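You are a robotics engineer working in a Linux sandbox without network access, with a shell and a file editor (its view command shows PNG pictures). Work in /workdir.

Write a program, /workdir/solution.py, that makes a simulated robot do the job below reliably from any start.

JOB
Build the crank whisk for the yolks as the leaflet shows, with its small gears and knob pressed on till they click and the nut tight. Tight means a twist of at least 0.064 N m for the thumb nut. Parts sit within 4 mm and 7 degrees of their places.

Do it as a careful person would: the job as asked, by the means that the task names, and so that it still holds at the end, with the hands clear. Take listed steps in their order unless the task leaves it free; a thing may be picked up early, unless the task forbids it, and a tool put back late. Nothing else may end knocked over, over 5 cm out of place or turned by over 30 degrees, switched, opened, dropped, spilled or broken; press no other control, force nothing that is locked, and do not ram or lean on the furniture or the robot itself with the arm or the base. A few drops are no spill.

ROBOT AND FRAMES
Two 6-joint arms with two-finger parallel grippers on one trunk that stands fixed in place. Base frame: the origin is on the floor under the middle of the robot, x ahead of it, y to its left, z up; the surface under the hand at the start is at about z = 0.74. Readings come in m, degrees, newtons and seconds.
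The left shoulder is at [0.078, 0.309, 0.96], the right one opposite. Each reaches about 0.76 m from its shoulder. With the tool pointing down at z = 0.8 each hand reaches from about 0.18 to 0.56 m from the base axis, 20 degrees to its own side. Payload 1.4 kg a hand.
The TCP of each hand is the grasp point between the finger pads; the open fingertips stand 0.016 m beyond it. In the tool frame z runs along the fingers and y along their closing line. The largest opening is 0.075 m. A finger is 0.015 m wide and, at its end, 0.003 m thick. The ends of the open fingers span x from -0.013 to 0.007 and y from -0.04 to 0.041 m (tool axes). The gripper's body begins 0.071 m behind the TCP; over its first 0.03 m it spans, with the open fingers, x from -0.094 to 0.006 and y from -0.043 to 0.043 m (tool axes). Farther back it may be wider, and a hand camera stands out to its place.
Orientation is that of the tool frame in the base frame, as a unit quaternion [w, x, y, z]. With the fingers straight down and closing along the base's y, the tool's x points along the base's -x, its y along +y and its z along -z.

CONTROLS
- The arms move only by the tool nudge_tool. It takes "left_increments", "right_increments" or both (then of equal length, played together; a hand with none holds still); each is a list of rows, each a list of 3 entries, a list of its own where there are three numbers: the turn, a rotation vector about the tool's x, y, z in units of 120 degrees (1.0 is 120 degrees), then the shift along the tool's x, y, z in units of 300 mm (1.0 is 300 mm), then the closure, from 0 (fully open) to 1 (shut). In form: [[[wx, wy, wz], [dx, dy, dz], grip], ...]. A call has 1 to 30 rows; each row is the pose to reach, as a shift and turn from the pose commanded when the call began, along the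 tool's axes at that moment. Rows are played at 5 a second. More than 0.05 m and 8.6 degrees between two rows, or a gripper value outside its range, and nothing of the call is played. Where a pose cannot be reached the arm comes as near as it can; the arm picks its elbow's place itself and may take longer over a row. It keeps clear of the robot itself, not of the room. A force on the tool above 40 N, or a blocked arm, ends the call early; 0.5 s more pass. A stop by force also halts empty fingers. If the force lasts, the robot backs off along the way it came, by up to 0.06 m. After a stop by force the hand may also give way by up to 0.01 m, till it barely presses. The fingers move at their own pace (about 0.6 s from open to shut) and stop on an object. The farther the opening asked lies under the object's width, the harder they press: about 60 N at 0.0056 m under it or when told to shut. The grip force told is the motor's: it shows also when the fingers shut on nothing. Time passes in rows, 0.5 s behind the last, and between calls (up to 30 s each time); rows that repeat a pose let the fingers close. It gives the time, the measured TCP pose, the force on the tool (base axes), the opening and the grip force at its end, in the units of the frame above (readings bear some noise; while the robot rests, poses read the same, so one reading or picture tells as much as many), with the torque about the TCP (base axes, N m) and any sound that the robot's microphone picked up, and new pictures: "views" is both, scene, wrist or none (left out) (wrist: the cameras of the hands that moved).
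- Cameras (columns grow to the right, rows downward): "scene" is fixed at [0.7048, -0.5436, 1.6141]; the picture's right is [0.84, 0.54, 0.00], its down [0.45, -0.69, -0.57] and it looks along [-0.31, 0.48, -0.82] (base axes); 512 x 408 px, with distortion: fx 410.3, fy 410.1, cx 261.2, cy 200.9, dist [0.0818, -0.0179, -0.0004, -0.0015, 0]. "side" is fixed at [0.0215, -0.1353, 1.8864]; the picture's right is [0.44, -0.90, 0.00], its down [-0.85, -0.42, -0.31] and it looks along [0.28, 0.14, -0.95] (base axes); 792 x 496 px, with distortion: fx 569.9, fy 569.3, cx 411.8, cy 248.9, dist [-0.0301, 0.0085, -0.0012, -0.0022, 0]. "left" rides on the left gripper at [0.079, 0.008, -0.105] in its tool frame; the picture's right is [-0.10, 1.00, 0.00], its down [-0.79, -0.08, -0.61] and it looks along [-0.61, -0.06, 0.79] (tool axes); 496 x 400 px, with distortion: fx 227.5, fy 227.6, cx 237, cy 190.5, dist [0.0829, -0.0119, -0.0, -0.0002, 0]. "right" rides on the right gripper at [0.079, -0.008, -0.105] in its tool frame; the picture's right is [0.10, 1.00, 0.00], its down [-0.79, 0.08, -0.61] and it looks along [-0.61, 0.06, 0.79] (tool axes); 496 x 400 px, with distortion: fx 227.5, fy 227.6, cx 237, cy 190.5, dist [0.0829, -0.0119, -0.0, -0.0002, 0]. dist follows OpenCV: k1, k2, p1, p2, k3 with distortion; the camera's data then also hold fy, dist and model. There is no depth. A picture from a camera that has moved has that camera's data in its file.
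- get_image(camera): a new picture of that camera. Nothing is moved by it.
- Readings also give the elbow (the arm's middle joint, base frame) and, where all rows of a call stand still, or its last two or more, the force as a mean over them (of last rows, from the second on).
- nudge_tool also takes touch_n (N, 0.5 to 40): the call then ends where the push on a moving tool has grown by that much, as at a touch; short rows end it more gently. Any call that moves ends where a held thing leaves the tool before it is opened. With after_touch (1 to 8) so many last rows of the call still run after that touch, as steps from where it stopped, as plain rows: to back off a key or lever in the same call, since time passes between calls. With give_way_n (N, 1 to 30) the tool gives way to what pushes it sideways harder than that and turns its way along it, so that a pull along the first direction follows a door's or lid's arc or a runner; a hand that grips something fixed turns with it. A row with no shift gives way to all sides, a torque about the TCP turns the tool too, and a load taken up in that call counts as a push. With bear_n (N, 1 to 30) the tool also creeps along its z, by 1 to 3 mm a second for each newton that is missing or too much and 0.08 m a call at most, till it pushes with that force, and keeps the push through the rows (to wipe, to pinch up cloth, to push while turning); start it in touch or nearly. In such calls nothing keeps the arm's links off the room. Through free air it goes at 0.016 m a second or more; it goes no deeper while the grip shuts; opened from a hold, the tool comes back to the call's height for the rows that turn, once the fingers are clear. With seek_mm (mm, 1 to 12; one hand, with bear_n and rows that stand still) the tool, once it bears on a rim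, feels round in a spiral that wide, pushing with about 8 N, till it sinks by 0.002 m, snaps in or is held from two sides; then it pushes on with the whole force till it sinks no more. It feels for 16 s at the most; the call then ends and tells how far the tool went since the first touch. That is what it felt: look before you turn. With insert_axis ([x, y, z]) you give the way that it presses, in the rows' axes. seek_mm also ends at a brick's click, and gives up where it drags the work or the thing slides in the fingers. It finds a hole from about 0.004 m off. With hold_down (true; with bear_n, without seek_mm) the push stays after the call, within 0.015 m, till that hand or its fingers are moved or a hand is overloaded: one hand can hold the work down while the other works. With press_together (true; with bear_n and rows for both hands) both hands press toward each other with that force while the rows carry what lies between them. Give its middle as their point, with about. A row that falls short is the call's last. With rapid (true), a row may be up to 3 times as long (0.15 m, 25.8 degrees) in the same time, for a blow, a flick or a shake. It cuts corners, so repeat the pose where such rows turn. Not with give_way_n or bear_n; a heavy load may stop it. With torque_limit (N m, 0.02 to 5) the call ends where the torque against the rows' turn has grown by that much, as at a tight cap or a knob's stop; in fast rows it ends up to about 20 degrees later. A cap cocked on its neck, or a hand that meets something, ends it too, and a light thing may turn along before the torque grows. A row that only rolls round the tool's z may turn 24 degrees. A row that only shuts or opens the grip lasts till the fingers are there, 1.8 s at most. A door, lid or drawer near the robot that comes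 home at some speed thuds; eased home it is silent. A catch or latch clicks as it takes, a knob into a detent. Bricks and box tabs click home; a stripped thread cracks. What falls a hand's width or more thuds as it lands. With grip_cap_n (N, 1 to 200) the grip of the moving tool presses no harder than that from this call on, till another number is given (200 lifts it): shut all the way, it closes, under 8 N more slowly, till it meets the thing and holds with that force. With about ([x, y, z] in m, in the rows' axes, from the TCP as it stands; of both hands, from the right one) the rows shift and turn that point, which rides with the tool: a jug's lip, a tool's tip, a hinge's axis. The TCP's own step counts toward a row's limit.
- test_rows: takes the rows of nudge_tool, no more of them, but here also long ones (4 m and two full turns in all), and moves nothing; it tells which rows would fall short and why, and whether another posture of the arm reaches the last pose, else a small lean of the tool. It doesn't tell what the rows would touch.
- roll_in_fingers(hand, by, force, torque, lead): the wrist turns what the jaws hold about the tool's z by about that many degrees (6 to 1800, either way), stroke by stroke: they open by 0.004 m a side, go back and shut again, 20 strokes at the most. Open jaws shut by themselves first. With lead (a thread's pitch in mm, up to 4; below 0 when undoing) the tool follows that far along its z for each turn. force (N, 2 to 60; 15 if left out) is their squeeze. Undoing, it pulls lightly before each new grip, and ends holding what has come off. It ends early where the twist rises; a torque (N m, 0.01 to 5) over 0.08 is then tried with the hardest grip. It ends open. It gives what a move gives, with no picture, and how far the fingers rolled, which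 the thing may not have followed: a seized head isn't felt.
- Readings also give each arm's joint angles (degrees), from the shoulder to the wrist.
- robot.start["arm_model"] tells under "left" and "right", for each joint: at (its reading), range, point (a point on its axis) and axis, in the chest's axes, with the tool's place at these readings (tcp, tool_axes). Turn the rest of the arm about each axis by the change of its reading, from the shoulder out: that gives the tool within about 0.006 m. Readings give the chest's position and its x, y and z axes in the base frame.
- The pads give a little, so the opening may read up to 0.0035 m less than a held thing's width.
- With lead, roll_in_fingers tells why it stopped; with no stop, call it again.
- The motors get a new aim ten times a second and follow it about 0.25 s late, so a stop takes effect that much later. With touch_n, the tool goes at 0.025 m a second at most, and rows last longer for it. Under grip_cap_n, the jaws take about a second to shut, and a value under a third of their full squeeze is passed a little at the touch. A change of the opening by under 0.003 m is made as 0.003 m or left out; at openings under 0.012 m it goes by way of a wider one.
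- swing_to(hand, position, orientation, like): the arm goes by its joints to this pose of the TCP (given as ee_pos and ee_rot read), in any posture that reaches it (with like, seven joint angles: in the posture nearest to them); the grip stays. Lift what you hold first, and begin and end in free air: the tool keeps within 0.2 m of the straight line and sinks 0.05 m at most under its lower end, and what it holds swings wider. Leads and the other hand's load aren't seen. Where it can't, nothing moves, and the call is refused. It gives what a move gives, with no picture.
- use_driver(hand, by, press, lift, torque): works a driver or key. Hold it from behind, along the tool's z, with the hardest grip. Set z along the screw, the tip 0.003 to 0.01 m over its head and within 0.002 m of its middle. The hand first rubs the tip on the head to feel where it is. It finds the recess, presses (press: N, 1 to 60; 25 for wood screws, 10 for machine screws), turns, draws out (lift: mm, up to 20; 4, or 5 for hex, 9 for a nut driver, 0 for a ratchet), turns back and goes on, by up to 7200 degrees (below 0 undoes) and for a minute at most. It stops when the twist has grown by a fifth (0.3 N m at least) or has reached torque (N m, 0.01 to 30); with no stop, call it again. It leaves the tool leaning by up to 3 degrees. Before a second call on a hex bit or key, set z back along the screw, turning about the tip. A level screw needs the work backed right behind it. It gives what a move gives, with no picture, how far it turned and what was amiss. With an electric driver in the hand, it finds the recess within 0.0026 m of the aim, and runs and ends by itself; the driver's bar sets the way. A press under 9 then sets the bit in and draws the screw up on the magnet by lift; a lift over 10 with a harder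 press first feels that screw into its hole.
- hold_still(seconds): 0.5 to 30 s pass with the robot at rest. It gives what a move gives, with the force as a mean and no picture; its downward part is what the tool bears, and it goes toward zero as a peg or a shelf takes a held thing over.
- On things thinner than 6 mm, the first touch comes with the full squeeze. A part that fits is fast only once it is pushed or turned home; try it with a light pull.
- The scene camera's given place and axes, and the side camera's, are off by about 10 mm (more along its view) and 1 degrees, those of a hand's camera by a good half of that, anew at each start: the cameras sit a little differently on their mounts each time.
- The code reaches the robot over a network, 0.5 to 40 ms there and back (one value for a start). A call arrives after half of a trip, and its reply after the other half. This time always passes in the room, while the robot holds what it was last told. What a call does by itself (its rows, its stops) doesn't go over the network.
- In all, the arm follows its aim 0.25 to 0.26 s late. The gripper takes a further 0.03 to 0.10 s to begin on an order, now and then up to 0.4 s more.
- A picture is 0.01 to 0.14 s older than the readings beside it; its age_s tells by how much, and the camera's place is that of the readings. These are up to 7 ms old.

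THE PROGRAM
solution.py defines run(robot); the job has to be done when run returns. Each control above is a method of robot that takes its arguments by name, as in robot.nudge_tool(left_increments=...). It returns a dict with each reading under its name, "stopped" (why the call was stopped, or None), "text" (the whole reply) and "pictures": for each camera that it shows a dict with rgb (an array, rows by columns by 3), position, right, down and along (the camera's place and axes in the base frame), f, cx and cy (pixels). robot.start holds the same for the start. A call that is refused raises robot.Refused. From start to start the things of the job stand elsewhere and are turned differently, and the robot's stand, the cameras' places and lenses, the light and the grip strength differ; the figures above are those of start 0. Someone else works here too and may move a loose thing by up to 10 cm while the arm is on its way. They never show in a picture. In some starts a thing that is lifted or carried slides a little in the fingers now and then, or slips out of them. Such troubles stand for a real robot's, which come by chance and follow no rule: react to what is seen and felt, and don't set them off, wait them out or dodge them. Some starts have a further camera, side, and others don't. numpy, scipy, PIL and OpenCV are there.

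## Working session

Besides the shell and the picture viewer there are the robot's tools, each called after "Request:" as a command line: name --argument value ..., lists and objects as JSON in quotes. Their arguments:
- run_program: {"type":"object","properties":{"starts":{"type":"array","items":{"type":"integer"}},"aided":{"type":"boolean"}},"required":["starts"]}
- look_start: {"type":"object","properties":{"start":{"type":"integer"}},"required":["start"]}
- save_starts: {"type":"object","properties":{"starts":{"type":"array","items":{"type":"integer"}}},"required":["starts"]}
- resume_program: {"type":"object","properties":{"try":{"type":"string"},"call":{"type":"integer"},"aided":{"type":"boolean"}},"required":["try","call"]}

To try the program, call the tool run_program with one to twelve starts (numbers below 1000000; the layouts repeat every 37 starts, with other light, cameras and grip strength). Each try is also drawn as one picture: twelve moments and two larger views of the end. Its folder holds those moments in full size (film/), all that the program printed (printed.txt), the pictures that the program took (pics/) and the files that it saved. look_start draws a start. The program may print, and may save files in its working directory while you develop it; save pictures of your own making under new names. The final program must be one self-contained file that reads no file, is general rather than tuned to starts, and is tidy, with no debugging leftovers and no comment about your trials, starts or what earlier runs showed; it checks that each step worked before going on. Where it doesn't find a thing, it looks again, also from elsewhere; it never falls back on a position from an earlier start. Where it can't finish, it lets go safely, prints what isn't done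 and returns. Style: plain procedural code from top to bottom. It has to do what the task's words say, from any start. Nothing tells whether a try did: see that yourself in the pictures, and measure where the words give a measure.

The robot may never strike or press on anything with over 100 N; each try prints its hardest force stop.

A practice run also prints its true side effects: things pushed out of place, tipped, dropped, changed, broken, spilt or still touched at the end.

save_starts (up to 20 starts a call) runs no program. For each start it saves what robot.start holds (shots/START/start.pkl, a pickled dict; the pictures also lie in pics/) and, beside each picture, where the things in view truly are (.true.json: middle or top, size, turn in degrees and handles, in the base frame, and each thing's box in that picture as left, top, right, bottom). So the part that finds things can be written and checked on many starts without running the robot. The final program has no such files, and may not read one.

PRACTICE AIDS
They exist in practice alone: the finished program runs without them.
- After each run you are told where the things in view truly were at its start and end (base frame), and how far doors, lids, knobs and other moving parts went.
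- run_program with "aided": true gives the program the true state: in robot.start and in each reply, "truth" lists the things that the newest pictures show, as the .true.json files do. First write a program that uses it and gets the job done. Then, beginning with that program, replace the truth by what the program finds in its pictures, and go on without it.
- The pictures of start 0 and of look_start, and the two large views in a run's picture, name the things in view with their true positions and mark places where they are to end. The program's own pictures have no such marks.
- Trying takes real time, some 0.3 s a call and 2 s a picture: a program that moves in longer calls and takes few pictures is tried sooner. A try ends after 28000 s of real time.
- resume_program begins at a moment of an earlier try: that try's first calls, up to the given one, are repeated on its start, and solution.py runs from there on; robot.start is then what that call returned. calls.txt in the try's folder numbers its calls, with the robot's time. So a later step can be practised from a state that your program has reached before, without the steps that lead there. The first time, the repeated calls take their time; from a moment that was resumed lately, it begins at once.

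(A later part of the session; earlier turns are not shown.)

View /workdir/tmp/a.png

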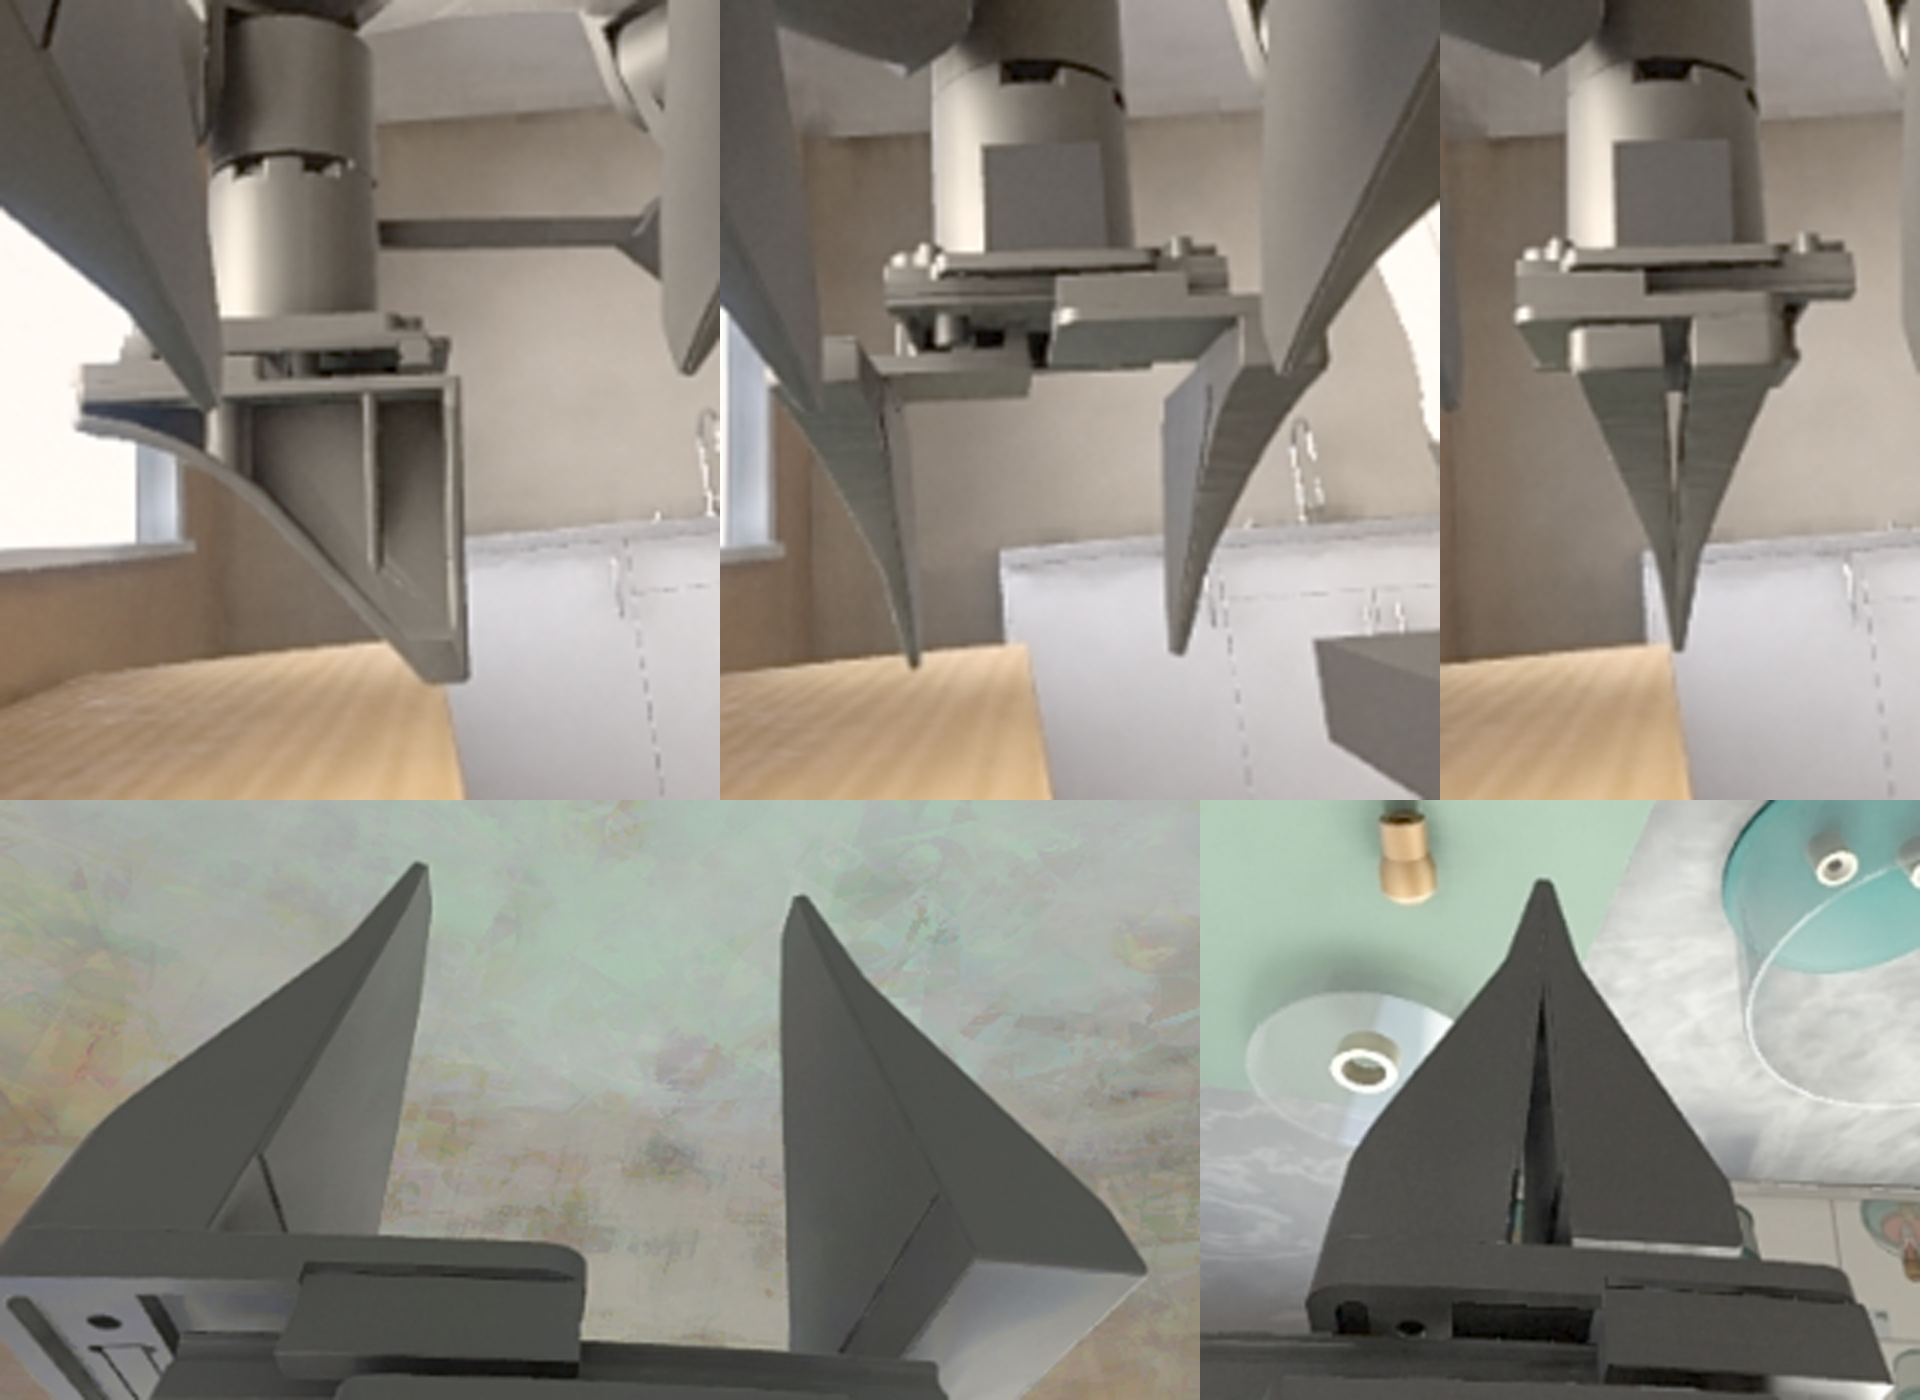

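```bash
cd /workdir && ls -la . src runs tmp | head -120 && cat src/a_arm.py
```

```text
.:
total 80
drwxr-xr-x  8 agent agent  4096 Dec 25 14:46 .
drwxr-xr-x 22 root  root   4096 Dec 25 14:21 ..
-rw-r--r--  1 agent agent  3564 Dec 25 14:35 ba0.py
-rw-r--r--  1 agent agent  2178 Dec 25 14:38 ba1.py
-rw-r--r--  1 agent agent  2527 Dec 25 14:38 ba2.py
-rw-r--r--  1 agent agent  2553 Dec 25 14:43 ba3.py
-rw-r--r--  1 agent agent  1668 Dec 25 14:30 kin0.py
-rw-r--r--  1 agent agent   747 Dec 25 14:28 mont.py
drwxr-xr-x  2 agent agent  4096 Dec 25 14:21 pics
drwxr-xr-x 10 agent agent  4096 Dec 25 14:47 runs
drwxr-xr-x 42 agent agent  4096 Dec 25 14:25 shots
-rw-r--r--  1 agent agent 14675 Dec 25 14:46 solution.py
drwxr-xr-x  2 agent agent  4096 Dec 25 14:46 src
drwxr-xr-x  3 agent agent  4096 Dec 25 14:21 start0
-rw-r--r--  1 agent agent  1067 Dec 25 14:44 t.py
drwxr-xr-x  2 agent agent  4096 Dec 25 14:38 tmp

runs:
total 40
drwxr-xr-x 10 agent agent 4096 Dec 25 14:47 .
drwxr-xr-x  8 agent agent 4096 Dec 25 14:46 ..
drwxr-xr-x  3 agent agent 4096 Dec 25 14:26 003_start1
drwxr-xr-x  4 agent agent 4096 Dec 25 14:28 004_start0
drwxr-xr-x  4 agent agent 4096 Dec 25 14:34 005_start0
drwxr-xr-x  4 agent agent 4096 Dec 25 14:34 005_start11
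drwxr-xr-x  4 agent agent 4096 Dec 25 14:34 005_start23
drwxr-xr-x  4 agent agent 4096 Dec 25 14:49 006_start11
drwxr-xr-x  4 agent agent 4096 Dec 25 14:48 006_start28
drwxr-xr-x  4 agent agent 4096 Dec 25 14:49 006_start35

src:
total 40
drwxr-xr-x 2 agent agent  4096 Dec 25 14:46 .
drwxr-xr-x 8 agent agent  4096 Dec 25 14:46 ..
-rw-r--r-- 1 agent agent 10107 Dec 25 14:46 a_arm.py
-rw-r--r-- 1 agent agent  1371 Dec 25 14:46 b_calib.py
-rw-r--r-- 1 agent agent  1964 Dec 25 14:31 base.py
-rw-r--r-- 1 agent agent  3197 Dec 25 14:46 exp2.py
-rw-r--r-- 1 agent agent  1731 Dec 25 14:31 exp_cal.py
-rw-r--r-- 1 agent agent   737 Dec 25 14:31 exp_move.py

tmp:
total 25372
drwxr-xr-x 2 agent agent    4096 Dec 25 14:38 .
drwxr-xr-x 8 agent agent    4096 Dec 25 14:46 ..
-rw-r--r-- 1 agent agent 2266100 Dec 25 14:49 a.png
-rw-r--r-- 1 agent agent 2062622 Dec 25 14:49 b.png
-rw-r--r-- 1 agent agent 4223559 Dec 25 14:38 free0.pkl
-rw-r--r-- 1 agent agent 4223559 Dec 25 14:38 free11.pkl
-rw-r--r-- 1 agent agent 4223559 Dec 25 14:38 free23.pkl
-rw-r--r-- 1 agent agent 3673189 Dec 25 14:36 match0.pkl
-rw-r--r-- 1 agent agent 2850076 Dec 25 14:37 match11.pkl
-rw-r--r-- 1 agent agent 2430352 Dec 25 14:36 match23.pkl
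import numpy as np
import cv2
from scipy.spatial.transform import Rotation

TABLE = 0.74
SIDE = {"left": 1.0, "right": -1.0}
OTHER = {"left": "right", "right": "left"}
UP = np.array([0.0, 0.0, 1.0])
DOWN = np.diag([-1.0, 1.0, -1.0])

# The arm with its upper arm upright and the tool pointing down.
JOINT_AXES = np.array([[0, 0, 1], [0, 1, 0], [0, 1, 0], [0, 1, 0], [1, 0, 0], [0, 0, 1]], float)
JOINT_POINTS = np.array([[0.06, 0, 0.96], [0.08, 0, 0.96], [0.08, 0, 1.224],
                         [0.325, 0, 1.284], [0.325, 0, 1.21], [0.325, 0, 1.21]])
TCP_HOME = np.array([0.281, 0, 1.0437])
JOINT_LOW = np.radians([-140, -80, -68, -172, -80, -114])
JOINT_HIGH = np.radians([140, 110, 78, -10, 80, 114])
LINK_MASSES = np.array([0, 1.5, 1.0, 0.45, 0.4, 0.7])
LINK_CENTRES = np.array([[0.06, 0, 0.94], [0.08, 0, 1.09], [0.2, 0, 1.27],
                         [0.36, 0, 1.25], [0.325, 0, 1.2], [0.325, 0, 1.12]])
FRICTION = np.radians([0.13, 0.38, 0.32, 0.24, 0.23, 0.27])
PLAY = np.radians([0.115, 0, 0, 0, 0, 0.035])
WRIST_PLAY = np.radians([0, 0, 0, 0.125, 0.1, 0])

# What separates the true arm from its readings: base shift and turn, joint offsets,
# camera shift and turn, sag per newton metre of joints 2 to 5, and a factor on the play.
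ERROR_MEAN = np.r_[0, 0, 0, np.radians([0, -1, 0]), np.radians([0, 0.3, 0.3, 0, 0, 0]), np.zeros(6),
                   np.radians([0.037, 0.03, 0.33, 0.35]), 1.0]
ERROR_SPREAD = np.r_[0.012, 0.012, 0.003, np.radians([0.5, 0.5, 0.5]), np.radians([0.5, 0.5, 0.5, 3, 2, 1.5]),
                     0.006, 0.006, 0.006, np.radians([0.8, 0.8, 0.8]),
                     np.radians([0.008, 0.02, 0.08, 0.1]), 0.15]

WORLD = {}
ARMS = {}


def unit(v):
    return np.asarray(v, float) / np.linalg.norm(v, axis=-1, keepdims=True)


def turn(v):
    """Rotation matrices of rotation vectors."""
    return Rotation.from_rotvec(v).as_matrix()


def turn_vector(R):
    return Rotation.from_matrix(R).as_rotvec()


def frame(R=np.eye(3), p=(0, 0, 0)):
    R = np.asarray(R)
    M = np.zeros(R.shape[:-2] + (4, 4))
    M[..., :3, :3], M[..., :3, 3], M[..., 3, 3] = R, p, 1
    return M


def inverse(M):
    return frame(M[:3, :3].T, -M[:3, :3].T @ M[:3, 3])


def place(M, points):
    return np.asarray(points) @ M[:3, :3].T + M[:3, 3]


def shifted(M, d):
    return frame(M[:3, :3], M[:3, 3] + d)


def yaw_turn(degrees):
    return turn(UP * np.radians(degrees))


def heading(v):
    return np.degrees(np.arctan2(v[1], v[0]))


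def wrap(degrees):
    return (degrees + 180) % 360 - 180


def angle_between(a, b):
    return np.degrees(np.arccos(np.clip(unit(a) @ unit(b), -1, 1)))


def tool_turn(yaw, pitch=0.0, roll=0.0):
    """Tool pointing down, leaning by pitch toward the heading yaw, with its camera behind it."""
    return Rotation.from_euler("ZYX", [yaw, -pitch, roll], degrees=True).as_matrix() @ DOWN


def between(A, B, share):
    w = turn_vector(A[:3, :3].T @ B[:3, :3])
    return frame(A[:3, :3] @ turn(w * share), A[:3, 3] + (B[:3, 3] - A[:3, 3]) * share)


def shoulder(hand):
    return np.array([0.06, 0.3 * SIDE[hand], 0.96])


def link_frames(hand, q):
    q = np.asarray(q)
    M, links = frame(p=(0, 0.3 * SIDE[hand], 0)), []
    for j in range(6):
        R = turn(q[..., j, None] * JOINT_AXES[j])
        M = M @ frame(R, JOINT_POINTS[j] - R @ JOINT_POINTS[j])
        links.append(M)
    return links


def forward(hand, q):
    return link_frames(hand, q)[-1] @ frame(DOWN, TCP_HOME)


def backward(hand, M):
    """Joint angles for a read pose; beyond reach, the elbow's angle runs past its limit."""
    R = M[..., :3, :3]
    W = M[..., :3, 3] - 0.1663 * R[..., 2] - 0.044 * R[..., 0] - shoulder(hand)
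    q1 = np.arctan2(W[..., 1], W[..., 0])
    Q = turn(-q1[..., None] * UP) @ R @ DOWN
    lean = np.arctan2(Q[..., 0, 2], Q[..., 2, 2])
    q5 = -np.arcsin(np.clip(Q[..., 1, 2], -1, 1))
    q6 = np.arctan2(Q[..., 1, 0], Q[..., 1, 1])
    r = np.hypot(W[..., 0], W[..., 1]) - 0.02 + 0.074 * np.sin(lean)
    z = W[..., 2] + 0.074 * np.cos(lean)
    a, b, d = 0.264, np.hypot(0.245, 0.06), np.hypot(r, z)
    q2 = np.arctan2(r, z) - np.arccos(np.clip((a * a + d * d - b * b) / (2 * a * d), -1, 1))
    q3 = np.pi / 2 + np.arctan2(0.06, 0.245) - np.arccos(np.clip((a * a + b * b - d * d) / (2 * a * b), -1, 1))
    return np.stack([q1, q2, q3, lean - q2 - q3, q5, q6], -1)


def gravity_torques(hand, q):
    links = link_frames(hand, q)
    moment, mass, torques = 0.0, 0.0, []
    for j in range(5, -1, -1):
        R, p = links[j][..., :3, :3], links[j][..., :3, 3]
        moment = moment + LINK_MASSES[j] * (R @ LINK_CENTRES[j] + p)
        mass += LINK_MASSES[j]
        lever = moment - mass * (R @ JOINT_POINTS[j] + p)
        torques.append((np.cross(lever, -9.81 * UP) * (R @ JOINT_AXES[j])).sum(-1))
    return np.stack(torques[::-1], -1)


def true_tool(hand, q, play=0.0, errors=None):
    """Where the tool truly is when the motors read q."""
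    e = ARMS[hand]["errors"] if errors is None else errors
    torques = gravity_torques(hand, q)
    q = q + e[6:12] + np.r_[0, e[18:22], 0] * torques + WRIST_PLAY * np.tanh(torques / 0.05) + e[22] * play
    R = turn(e[3:6])
    return frame(R, shoulder(hand) - R @ shoulder(hand) + e[:3]) @ forward(hand, q)


def camera_mount(hand, errors=None):
    e = np.zeros(23) if errors is None else errors
    R = Rotation.from_euler("ZYZ", [-174.4 * SIDE[hand], 37.727, -90.035], degrees=True).as_matrix()
    return frame(R, (0.0792, 0.0077 * SIDE[hand], -0.10477)) @ frame(turn(e[15:18]), e[12:15])


def joints_for(hand, M, play=0.0):
    """The motor angles that truly bring the tool to M (one pose or a stack of them)."""
    aim = M
    for _ in range(3):
        q = backward(hand, aim)
        aim = forward(hand, q) @ np.linalg.inv(true_tool(hand, q, play)) @ M
    return backward(hand, aim)


def joint_room(hand, M):
    """Degrees left to the nearest joint limit."""
    q = joints_for(hand, M)
    return np.degrees(np.minimum(q - JOINT_LOW, JOINT_HIGH - q).min(-1))


def tool(hand):
    arm = ARMS[hand]
    return true_tool(hand, arm["q"], arm["play"])


def camera_frame(picture):
    u, _, v = np.linalg.svd(np.array([picture["right"], picture["down"], picture["along"]]).T)
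    return frame(u @ v, picture["position"])


def read_joints(hand, reply):
    picture = reply["pictures"].get(hand)
    if picture is not None:
        return backward(hand, camera_frame(picture) @ inverse(camera_mount(hand)))
    w, x, y, z = reply[hand + "_ee_rot"]
    return backward(hand, frame(Rotation.from_quat([x, y, z, w]).as_matrix(), reply[hand + "_ee_pos"]))


def take_readings(reply, hand, via=()):
    """Note a reply for the hand that moved; via are the joint angles that it passed."""
    arm = ARMS[hand]
    q = read_joints(hand, reply)
    way = [arm["q"]] + [v + (q - via[-1]) for v in via[:-1]] + [q]
    for a, b in zip(way, way[1:]):
        arm["play"] = np.clip(arm["play"] - (b - a), -PLAY, PLAY)
    arm.update(q=q, gap=reply[hand + "_finger_gap"], squeeze=reply[hand + "_finger_force"],
               force=np.array(reply[hand + "_force"]))
    WORLD["reply"] = reply


def begin(robot):
    WORLD.update(robot=robot, reply=robot.start)
    for hand in SIDE:
        q = read_joints(hand, robot.start)
        ARMS[hand] = dict(q=q, aim=q.copy(), play=np.zeros(6), errors=ERROR_MEAN.copy(), grip=0.0, held=None)
        take_readings(robot.start, hand)


def grip_for(gap):
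    return float(np.clip(1 - gap / 0.075, 0, 1))


def play_rows(hand, aims, grips, **options):
    """Send motor aims as the rows of one call."""
    arm = ARMS[hand]
    steps = inverse(forward(hand, arm["aim"])) @ forward(hand, np.array(aims))
    rows = [[(np.degrees(turn_vector(D[:3, :3])) / 120).tolist(), (D[:3, 3] / 0.3).tolist(), float(g)]
            for D, g in zip(steps, grips)]
    reply = WORLD["robot"].nudge_tool(**{hand + "_increments": rows}, **options)
    take_readings(reply, hand, [] if reply["stopped"] else list(aims))
    arm["aim"], arm["grip"] = np.array(aims[-1]), float(grips[-1])
    if reply["stopped"] or "out of reach" in reply["text"] or "bear_n" in options:
        arm["aim"] = arm["q"].copy()
    return reply


def move(hand, poses, speed=0.03, grip=None, free=True, rest=1, **options):
    """Go in straight lines through true tool poses, leading each joint by its friction.

    In free air the gap between aim and reading is then taken to be friction alone, which
    cancels the sag under a load. Returns the last reply.
    """
    arm = ARMS[hand]
    way, here = [], tool(hand)
    for M in np.reshape(poses, (-1, 4, 4)):
        angle = np.degrees(np.linalg.norm(turn_vector(here[:3, :3].T @ M[:3, :3])))
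        count = int(max(1, np.ceil(np.linalg.norm(M[:3, 3] - here[:3, 3]) / speed), np.ceil(angle / min(6.5, speed * 400))))
        way += [between(here, M, (k + 1) / count) for k in range(count)]
        here = M
    way = np.array(way)
    q = joints_for(hand, way)
    play, last, aims = arm["play"], arm["q"], []
    lead = np.clip(arm["aim"] - arm["q"], -FRICTION, FRICTION)
    surplus = arm["aim"] - arm["q"] - lead
    for k, row in enumerate(q):
        change = row - play - last
        moving = np.abs(change) > np.radians(0.02)
        play = np.where(moving, -PLAY * np.sign(change), play)
        lead = np.where(moving, FRICTION * np.sign(change), lead)
        last = row - play
        aims.append(last + lead + surplus * max(0.0, 1 - (k + 1) / min(len(q), 4)))
    aims += [aims[-1]] * rest
    views = options.pop("views", None)
    for first in range(0, len(aims), 30):
        part = aims[first:first + 30]
        extra = dict(views=views) if views and first + 30 >= len(aims) else {}
        reply = play_rows(hand, part, [arm["grip"] if grip is None else grip] * len(part), **options, **extra)
        if reply["stopped"]:
            return reply
    if free:
        arm["aim"] = arm["q"] + lead
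    return reply


def set_grip(hand, grip, cap=None, **options):
    if cap is not None:
        options["grip_cap_n"] = cap
    return play_rows(hand, [ARMS[hand]["aim"]] * 3, [grip] * 3, **options)
```

```bash
cd /workdir && cat src/b_calib.py && cat src/exp2.py && cat src/base.py src/ba0.py src/ba1.py src/ba3.py
```

```text
def project(view, points):
    """Pixels of points given in the base frame."""
    lens, C = view["lens"], view["camera"]
    X = (points - C[:3, 3]) @ C[:3, :3]
    xy = X[..., :2] / np.maximum(X[..., 2:], 1e-3)
    r = np.minimum((xy * xy).sum(-1, keepdims=True), 3.0)
    k1, k2 = lens["dist"][:2]
    return xy * (1 + k1 * r + k2 * r * r) * (lens["f"], lens.get("fy", lens["f"])) + (lens["cx"], lens["cy"])


def sample(image, pixels):
    pixels = np.asarray(pixels, np.float32)
    flat = pixels if pixels.ndim == 3 else pixels.reshape(1, -1, 2)
    values = cv2.remap(image, flat, None, cv2.INTER_LINEAR)
    return values.reshape(pixels.shape[:-1] + image.shape[2:])


def make_view(hand, picture):
    arm = ARMS[hand]
    view = dict(hand=hand, rgb=picture["rgb"], lens={k: picture[k] for k in ("f", "fy", "cx", "cy", "dist")},
                q=arm["q"].copy(), play=arm["play"].copy(), gap=arm["gap"])
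    locate_view(view)
    return view


def locate_view(view):
    hand = view["hand"]
    view["tool"] = true_tool(hand, view["q"], view["play"])
    view["camera"] = view["tool"] @ camera_mount(hand, ARMS[hand]["errors"])


def look(hand):
    """A new picture of a hand's camera, with its true pose."""
    reply = WORLD["robot"].get_image(camera=hand)
    ARMS[hand]["q"] = read_joints(hand, reply)
    return make_view(hand, reply["pictures"][hand])
import pickle
def run(robot):
    begin(robot); V=[]; out=open('out.txt','w')
    tr={t['name']:t for t in robot.start['truth']}
    r=robot.get_image(camera='left'); print(r.keys(), r['text'][:300],file=out)
    def go(h,M,tag,**kw):
        move(h,M,rest=2,**kw); v=look(h); v['tag']=tag; V.append(v); M=np.reshape(M,(-1,4,4))[-1]
        print(tag,h,np.round((tool(h)[:3,3]-M[:3,3])*1000,1),np.round(np.degrees(ARMS[h]['q']-joints_for(h,M,ARMS[h]['play'])),2),file=out)
    for h in ('left','right'):
        s=SIDE[h]; o=OTHER[h]
        move(o,frame(tool_turn(-s*45),[.25,-s*.47,.98]))
        k=0
        for iy,y in enumerate((0.55,0.38,0.21,0.04) if h=='left' else (-.4,-.25,-.1,.05)):
            for ix,x in list(enumerate((0.3,0.42,0.54,0.66)))[::1 if iy%2 else -1]:
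                P=np.array([x,y,TABLE]); az=heading(P-shoulder(h)); d=np.linalg.norm((P-shoulder(h))[:2]); k+=1
                lean=np.clip((d-.38)*130,-15,32); roll=(12,-12,0)[k%3]; spin=(60,0,-60,20)[(k+iy)%4]
                for f in (1,.6,.3,0):
                    R=tool_turn(az,lean,roll*f)@yaw_turn(spin*f); M=frame(R,P-R[:,2]*.19)
                    if joint_room(h,M)>3: go(h,M,'survey'); break
                else: print('skip',h,x,y,file=out)
        move(h,frame(tool_turn(s*10),[.33,s*.3,.96]))
    # the right hand as seen by the left camera
    move('left',frame(tool_turn(0),[.33,.3,.96]))
    for g in (0,1):
      for yaw in (0,90):
        move('right',frame(tool_turn(yaw+20 if yaw==0 else yaw),[.36,-.06,.92]),grip=g); move('right',frame(tool_turn(yaw),[.36,-.06,.92]),grip=g)
        for ly,lp in ((-90,65),(-60,65)):
            R=tool_turn(ly,lp); M=frame(R,np.array([.36,-.05,.96])-R[:,2]*.17+[0,0,-.06])
            print(joint_room('left',M),file=out)
            go('left',M,'gripper'); V[-1]['other']=(ARMS['right']['q'].copy(),ARMS['right']['play'].copy(),ARMS['right']['gap'])
        v=look('right'); v['tag']='own'; V.append(v)
    move('left',frame(tool_turn(0),[.33,.3,.96]))
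    move('right',frame(tool_turn(0),[.33,-.3,.96]),grip=0)
    for t in robot.start['truth']:
        if 'board' in t['name'] or 'leaflet' in t['name']: continue
        c=np.array(t['centre']); h='left' if c[1]>0.0 else 'right'; az=heading(c-shoulder(h))
        top={'beating bowl':.83,'gear lid':.83,'drive gear':.805,'gear cover':.785}.get(t['name'],.775)
        for yaw,pitch in ((az,0),(az+80,0),(az-80,0),(az,-25),(az,25)):
            R=tool_turn(yaw,pitch); M=frame(R,[c[0],c[1],top+.03]); 
            if top>.82 and pitch>0: M=frame(R,np.array([c[0],c[1],top+.03])-R[:,2]*.04)
            B=np.array(tr['beating bowl']['centre'])
            pts=place(M,[[0,.045,.016],[0,-.045,.016],[.1,0,-.09],[-.1,.07,-.07],[-.1,-.07,-.07],[0,.08,-.07],[0,-.08,-.07]])
            if any(np.hypot(*(p-B)[:2])<.09 and p[2]<.835 for p in pts): continue
            if joint_room(h,M)<2: continue
            up=lambda A: frame(A[:3,:3],[A[0,3],A[1,3],max(A[2,3],.89)])
            if joint_room(h,up(M))<0: continue
            go(h,[up(tool(h)),up(M),M],t['name'])
        move(h,up(tool(h))); move(h,frame(tool_turn(0),[.3,SIDE[h]*.33,.95]))
    pickle.dump((V,robot.start['truth']),open('log.pkl','wb'))
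import numpy as np, pickle, os, time, sys
import cv2
from scipy.spatial.transform import Rotation as Rot
np.set_printoptions(precision=4,suppress=True,linewidth=160)
SIDE={'left':1.0,'right':-1.0}
DOWN=np.diag([-1.,1,-1])
def qR(q): return Rot.from_quat([q[1],q[2],q[3],q[0]]).as_matrix()
def rv(v): return Rot.from_rotvec(v).as_matrix()
def ori(yaw,pitch=0,roll=0):
    return Rot.from_euler('ZYX',[yaw,-pitch,roll],degrees=True).as_matrix()@DOWN
def T(R,p):
    M=np.eye(4); M[:3,:3]=R; M[:3,3]=p; return M
AX=np.array([[0,0,1.],[0,1,0],[0,1,0],[0,1,0],[1,0,0],[0,0,1]])
PT=np.array([[.06,0,.96],[.08,0,.96],[.08,0,1.224],[.325,0,1.284],[.325,0,1.21],[.325,0,1.21]])
def jq(h,r):
    a=np.array(r[h+'_joint angles'])[[0,1,3,4,5,6]]-[0,0,90,90,90,0]; s=SIDE[h]
    return np.radians(a*[-s,1,1,1,s,s])
def fk(h,q,full=False):
    R=np.eye(3); t=np.array([0,0.3*SIDE[h],0.]); A=[];P=[];L=[]
    for i in range(6):
        A.append(R@AX[i]); P.append(R@PT[i]+t)
        Ri=rv(AX[i]*q[i]); t=t+R@(PT[i]-Ri@PT[i]); R=R@Ri; L.append(T(R,t))
    M=T(R@DOWN,R@np.array([.281,0,1.0437])+t)
    return (M,np.array(A),np.array(P),L) if full else M
L1=.264; L2=np.hypot(.245,.06); A2=np.arctan2(.06,.245)
QLO=np.radians([-148,-88,-88,-178,-88,-118]); QHI=np.radians([148,118,85,-2,88,118])
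def ik(h,M):
    R=M[:3,:3]; W=M[:3,3]-.1663*R[:,2]-.044*R[:,0]-[.06,.3*SIDE[h],.96]
    q1=np.arctan2(W[1],W[0]); Q=rv([0,0,-q1])@R@DOWN
    ph,q5,q6=Rot.from_matrix(Q).as_euler('YXZ')
    r=np.hypot(W[0],W[1])-.02+.074*np.sin(ph); z=W[2]+.074*np.cos(ph); d=np.hypot(r,z)
    if d>=L1+L2: return None
    q2=np.arctan2(r,z)-np.arccos(np.clip((L1*L1+d*d-L2*L2)/(2*L1*d),-1,1))
    q3=np.pi/2-np.arccos(np.clip((L1*L1+L2*L2-d*d)/(2*L1*L2),-1,1))+A2
    return np.array([q1,q2,q3,ph-q2-q3,q5,q6])
def margin(h,M):
    q=ik(h,M)
    if q is None: return -1
    return np.degrees(min((q-QLO).min(),(QHI-q).min(),q[2]+np.pi/2-A2))
def pose(r,h): return T(qR(r[h+'_ee_rot']),r[h+'_ee_pos'])cat: src/ba0.py: No such file or directory
cat: src/ba1.py: No such file or directory
cat: src/ba3.py: No such file or directory
```

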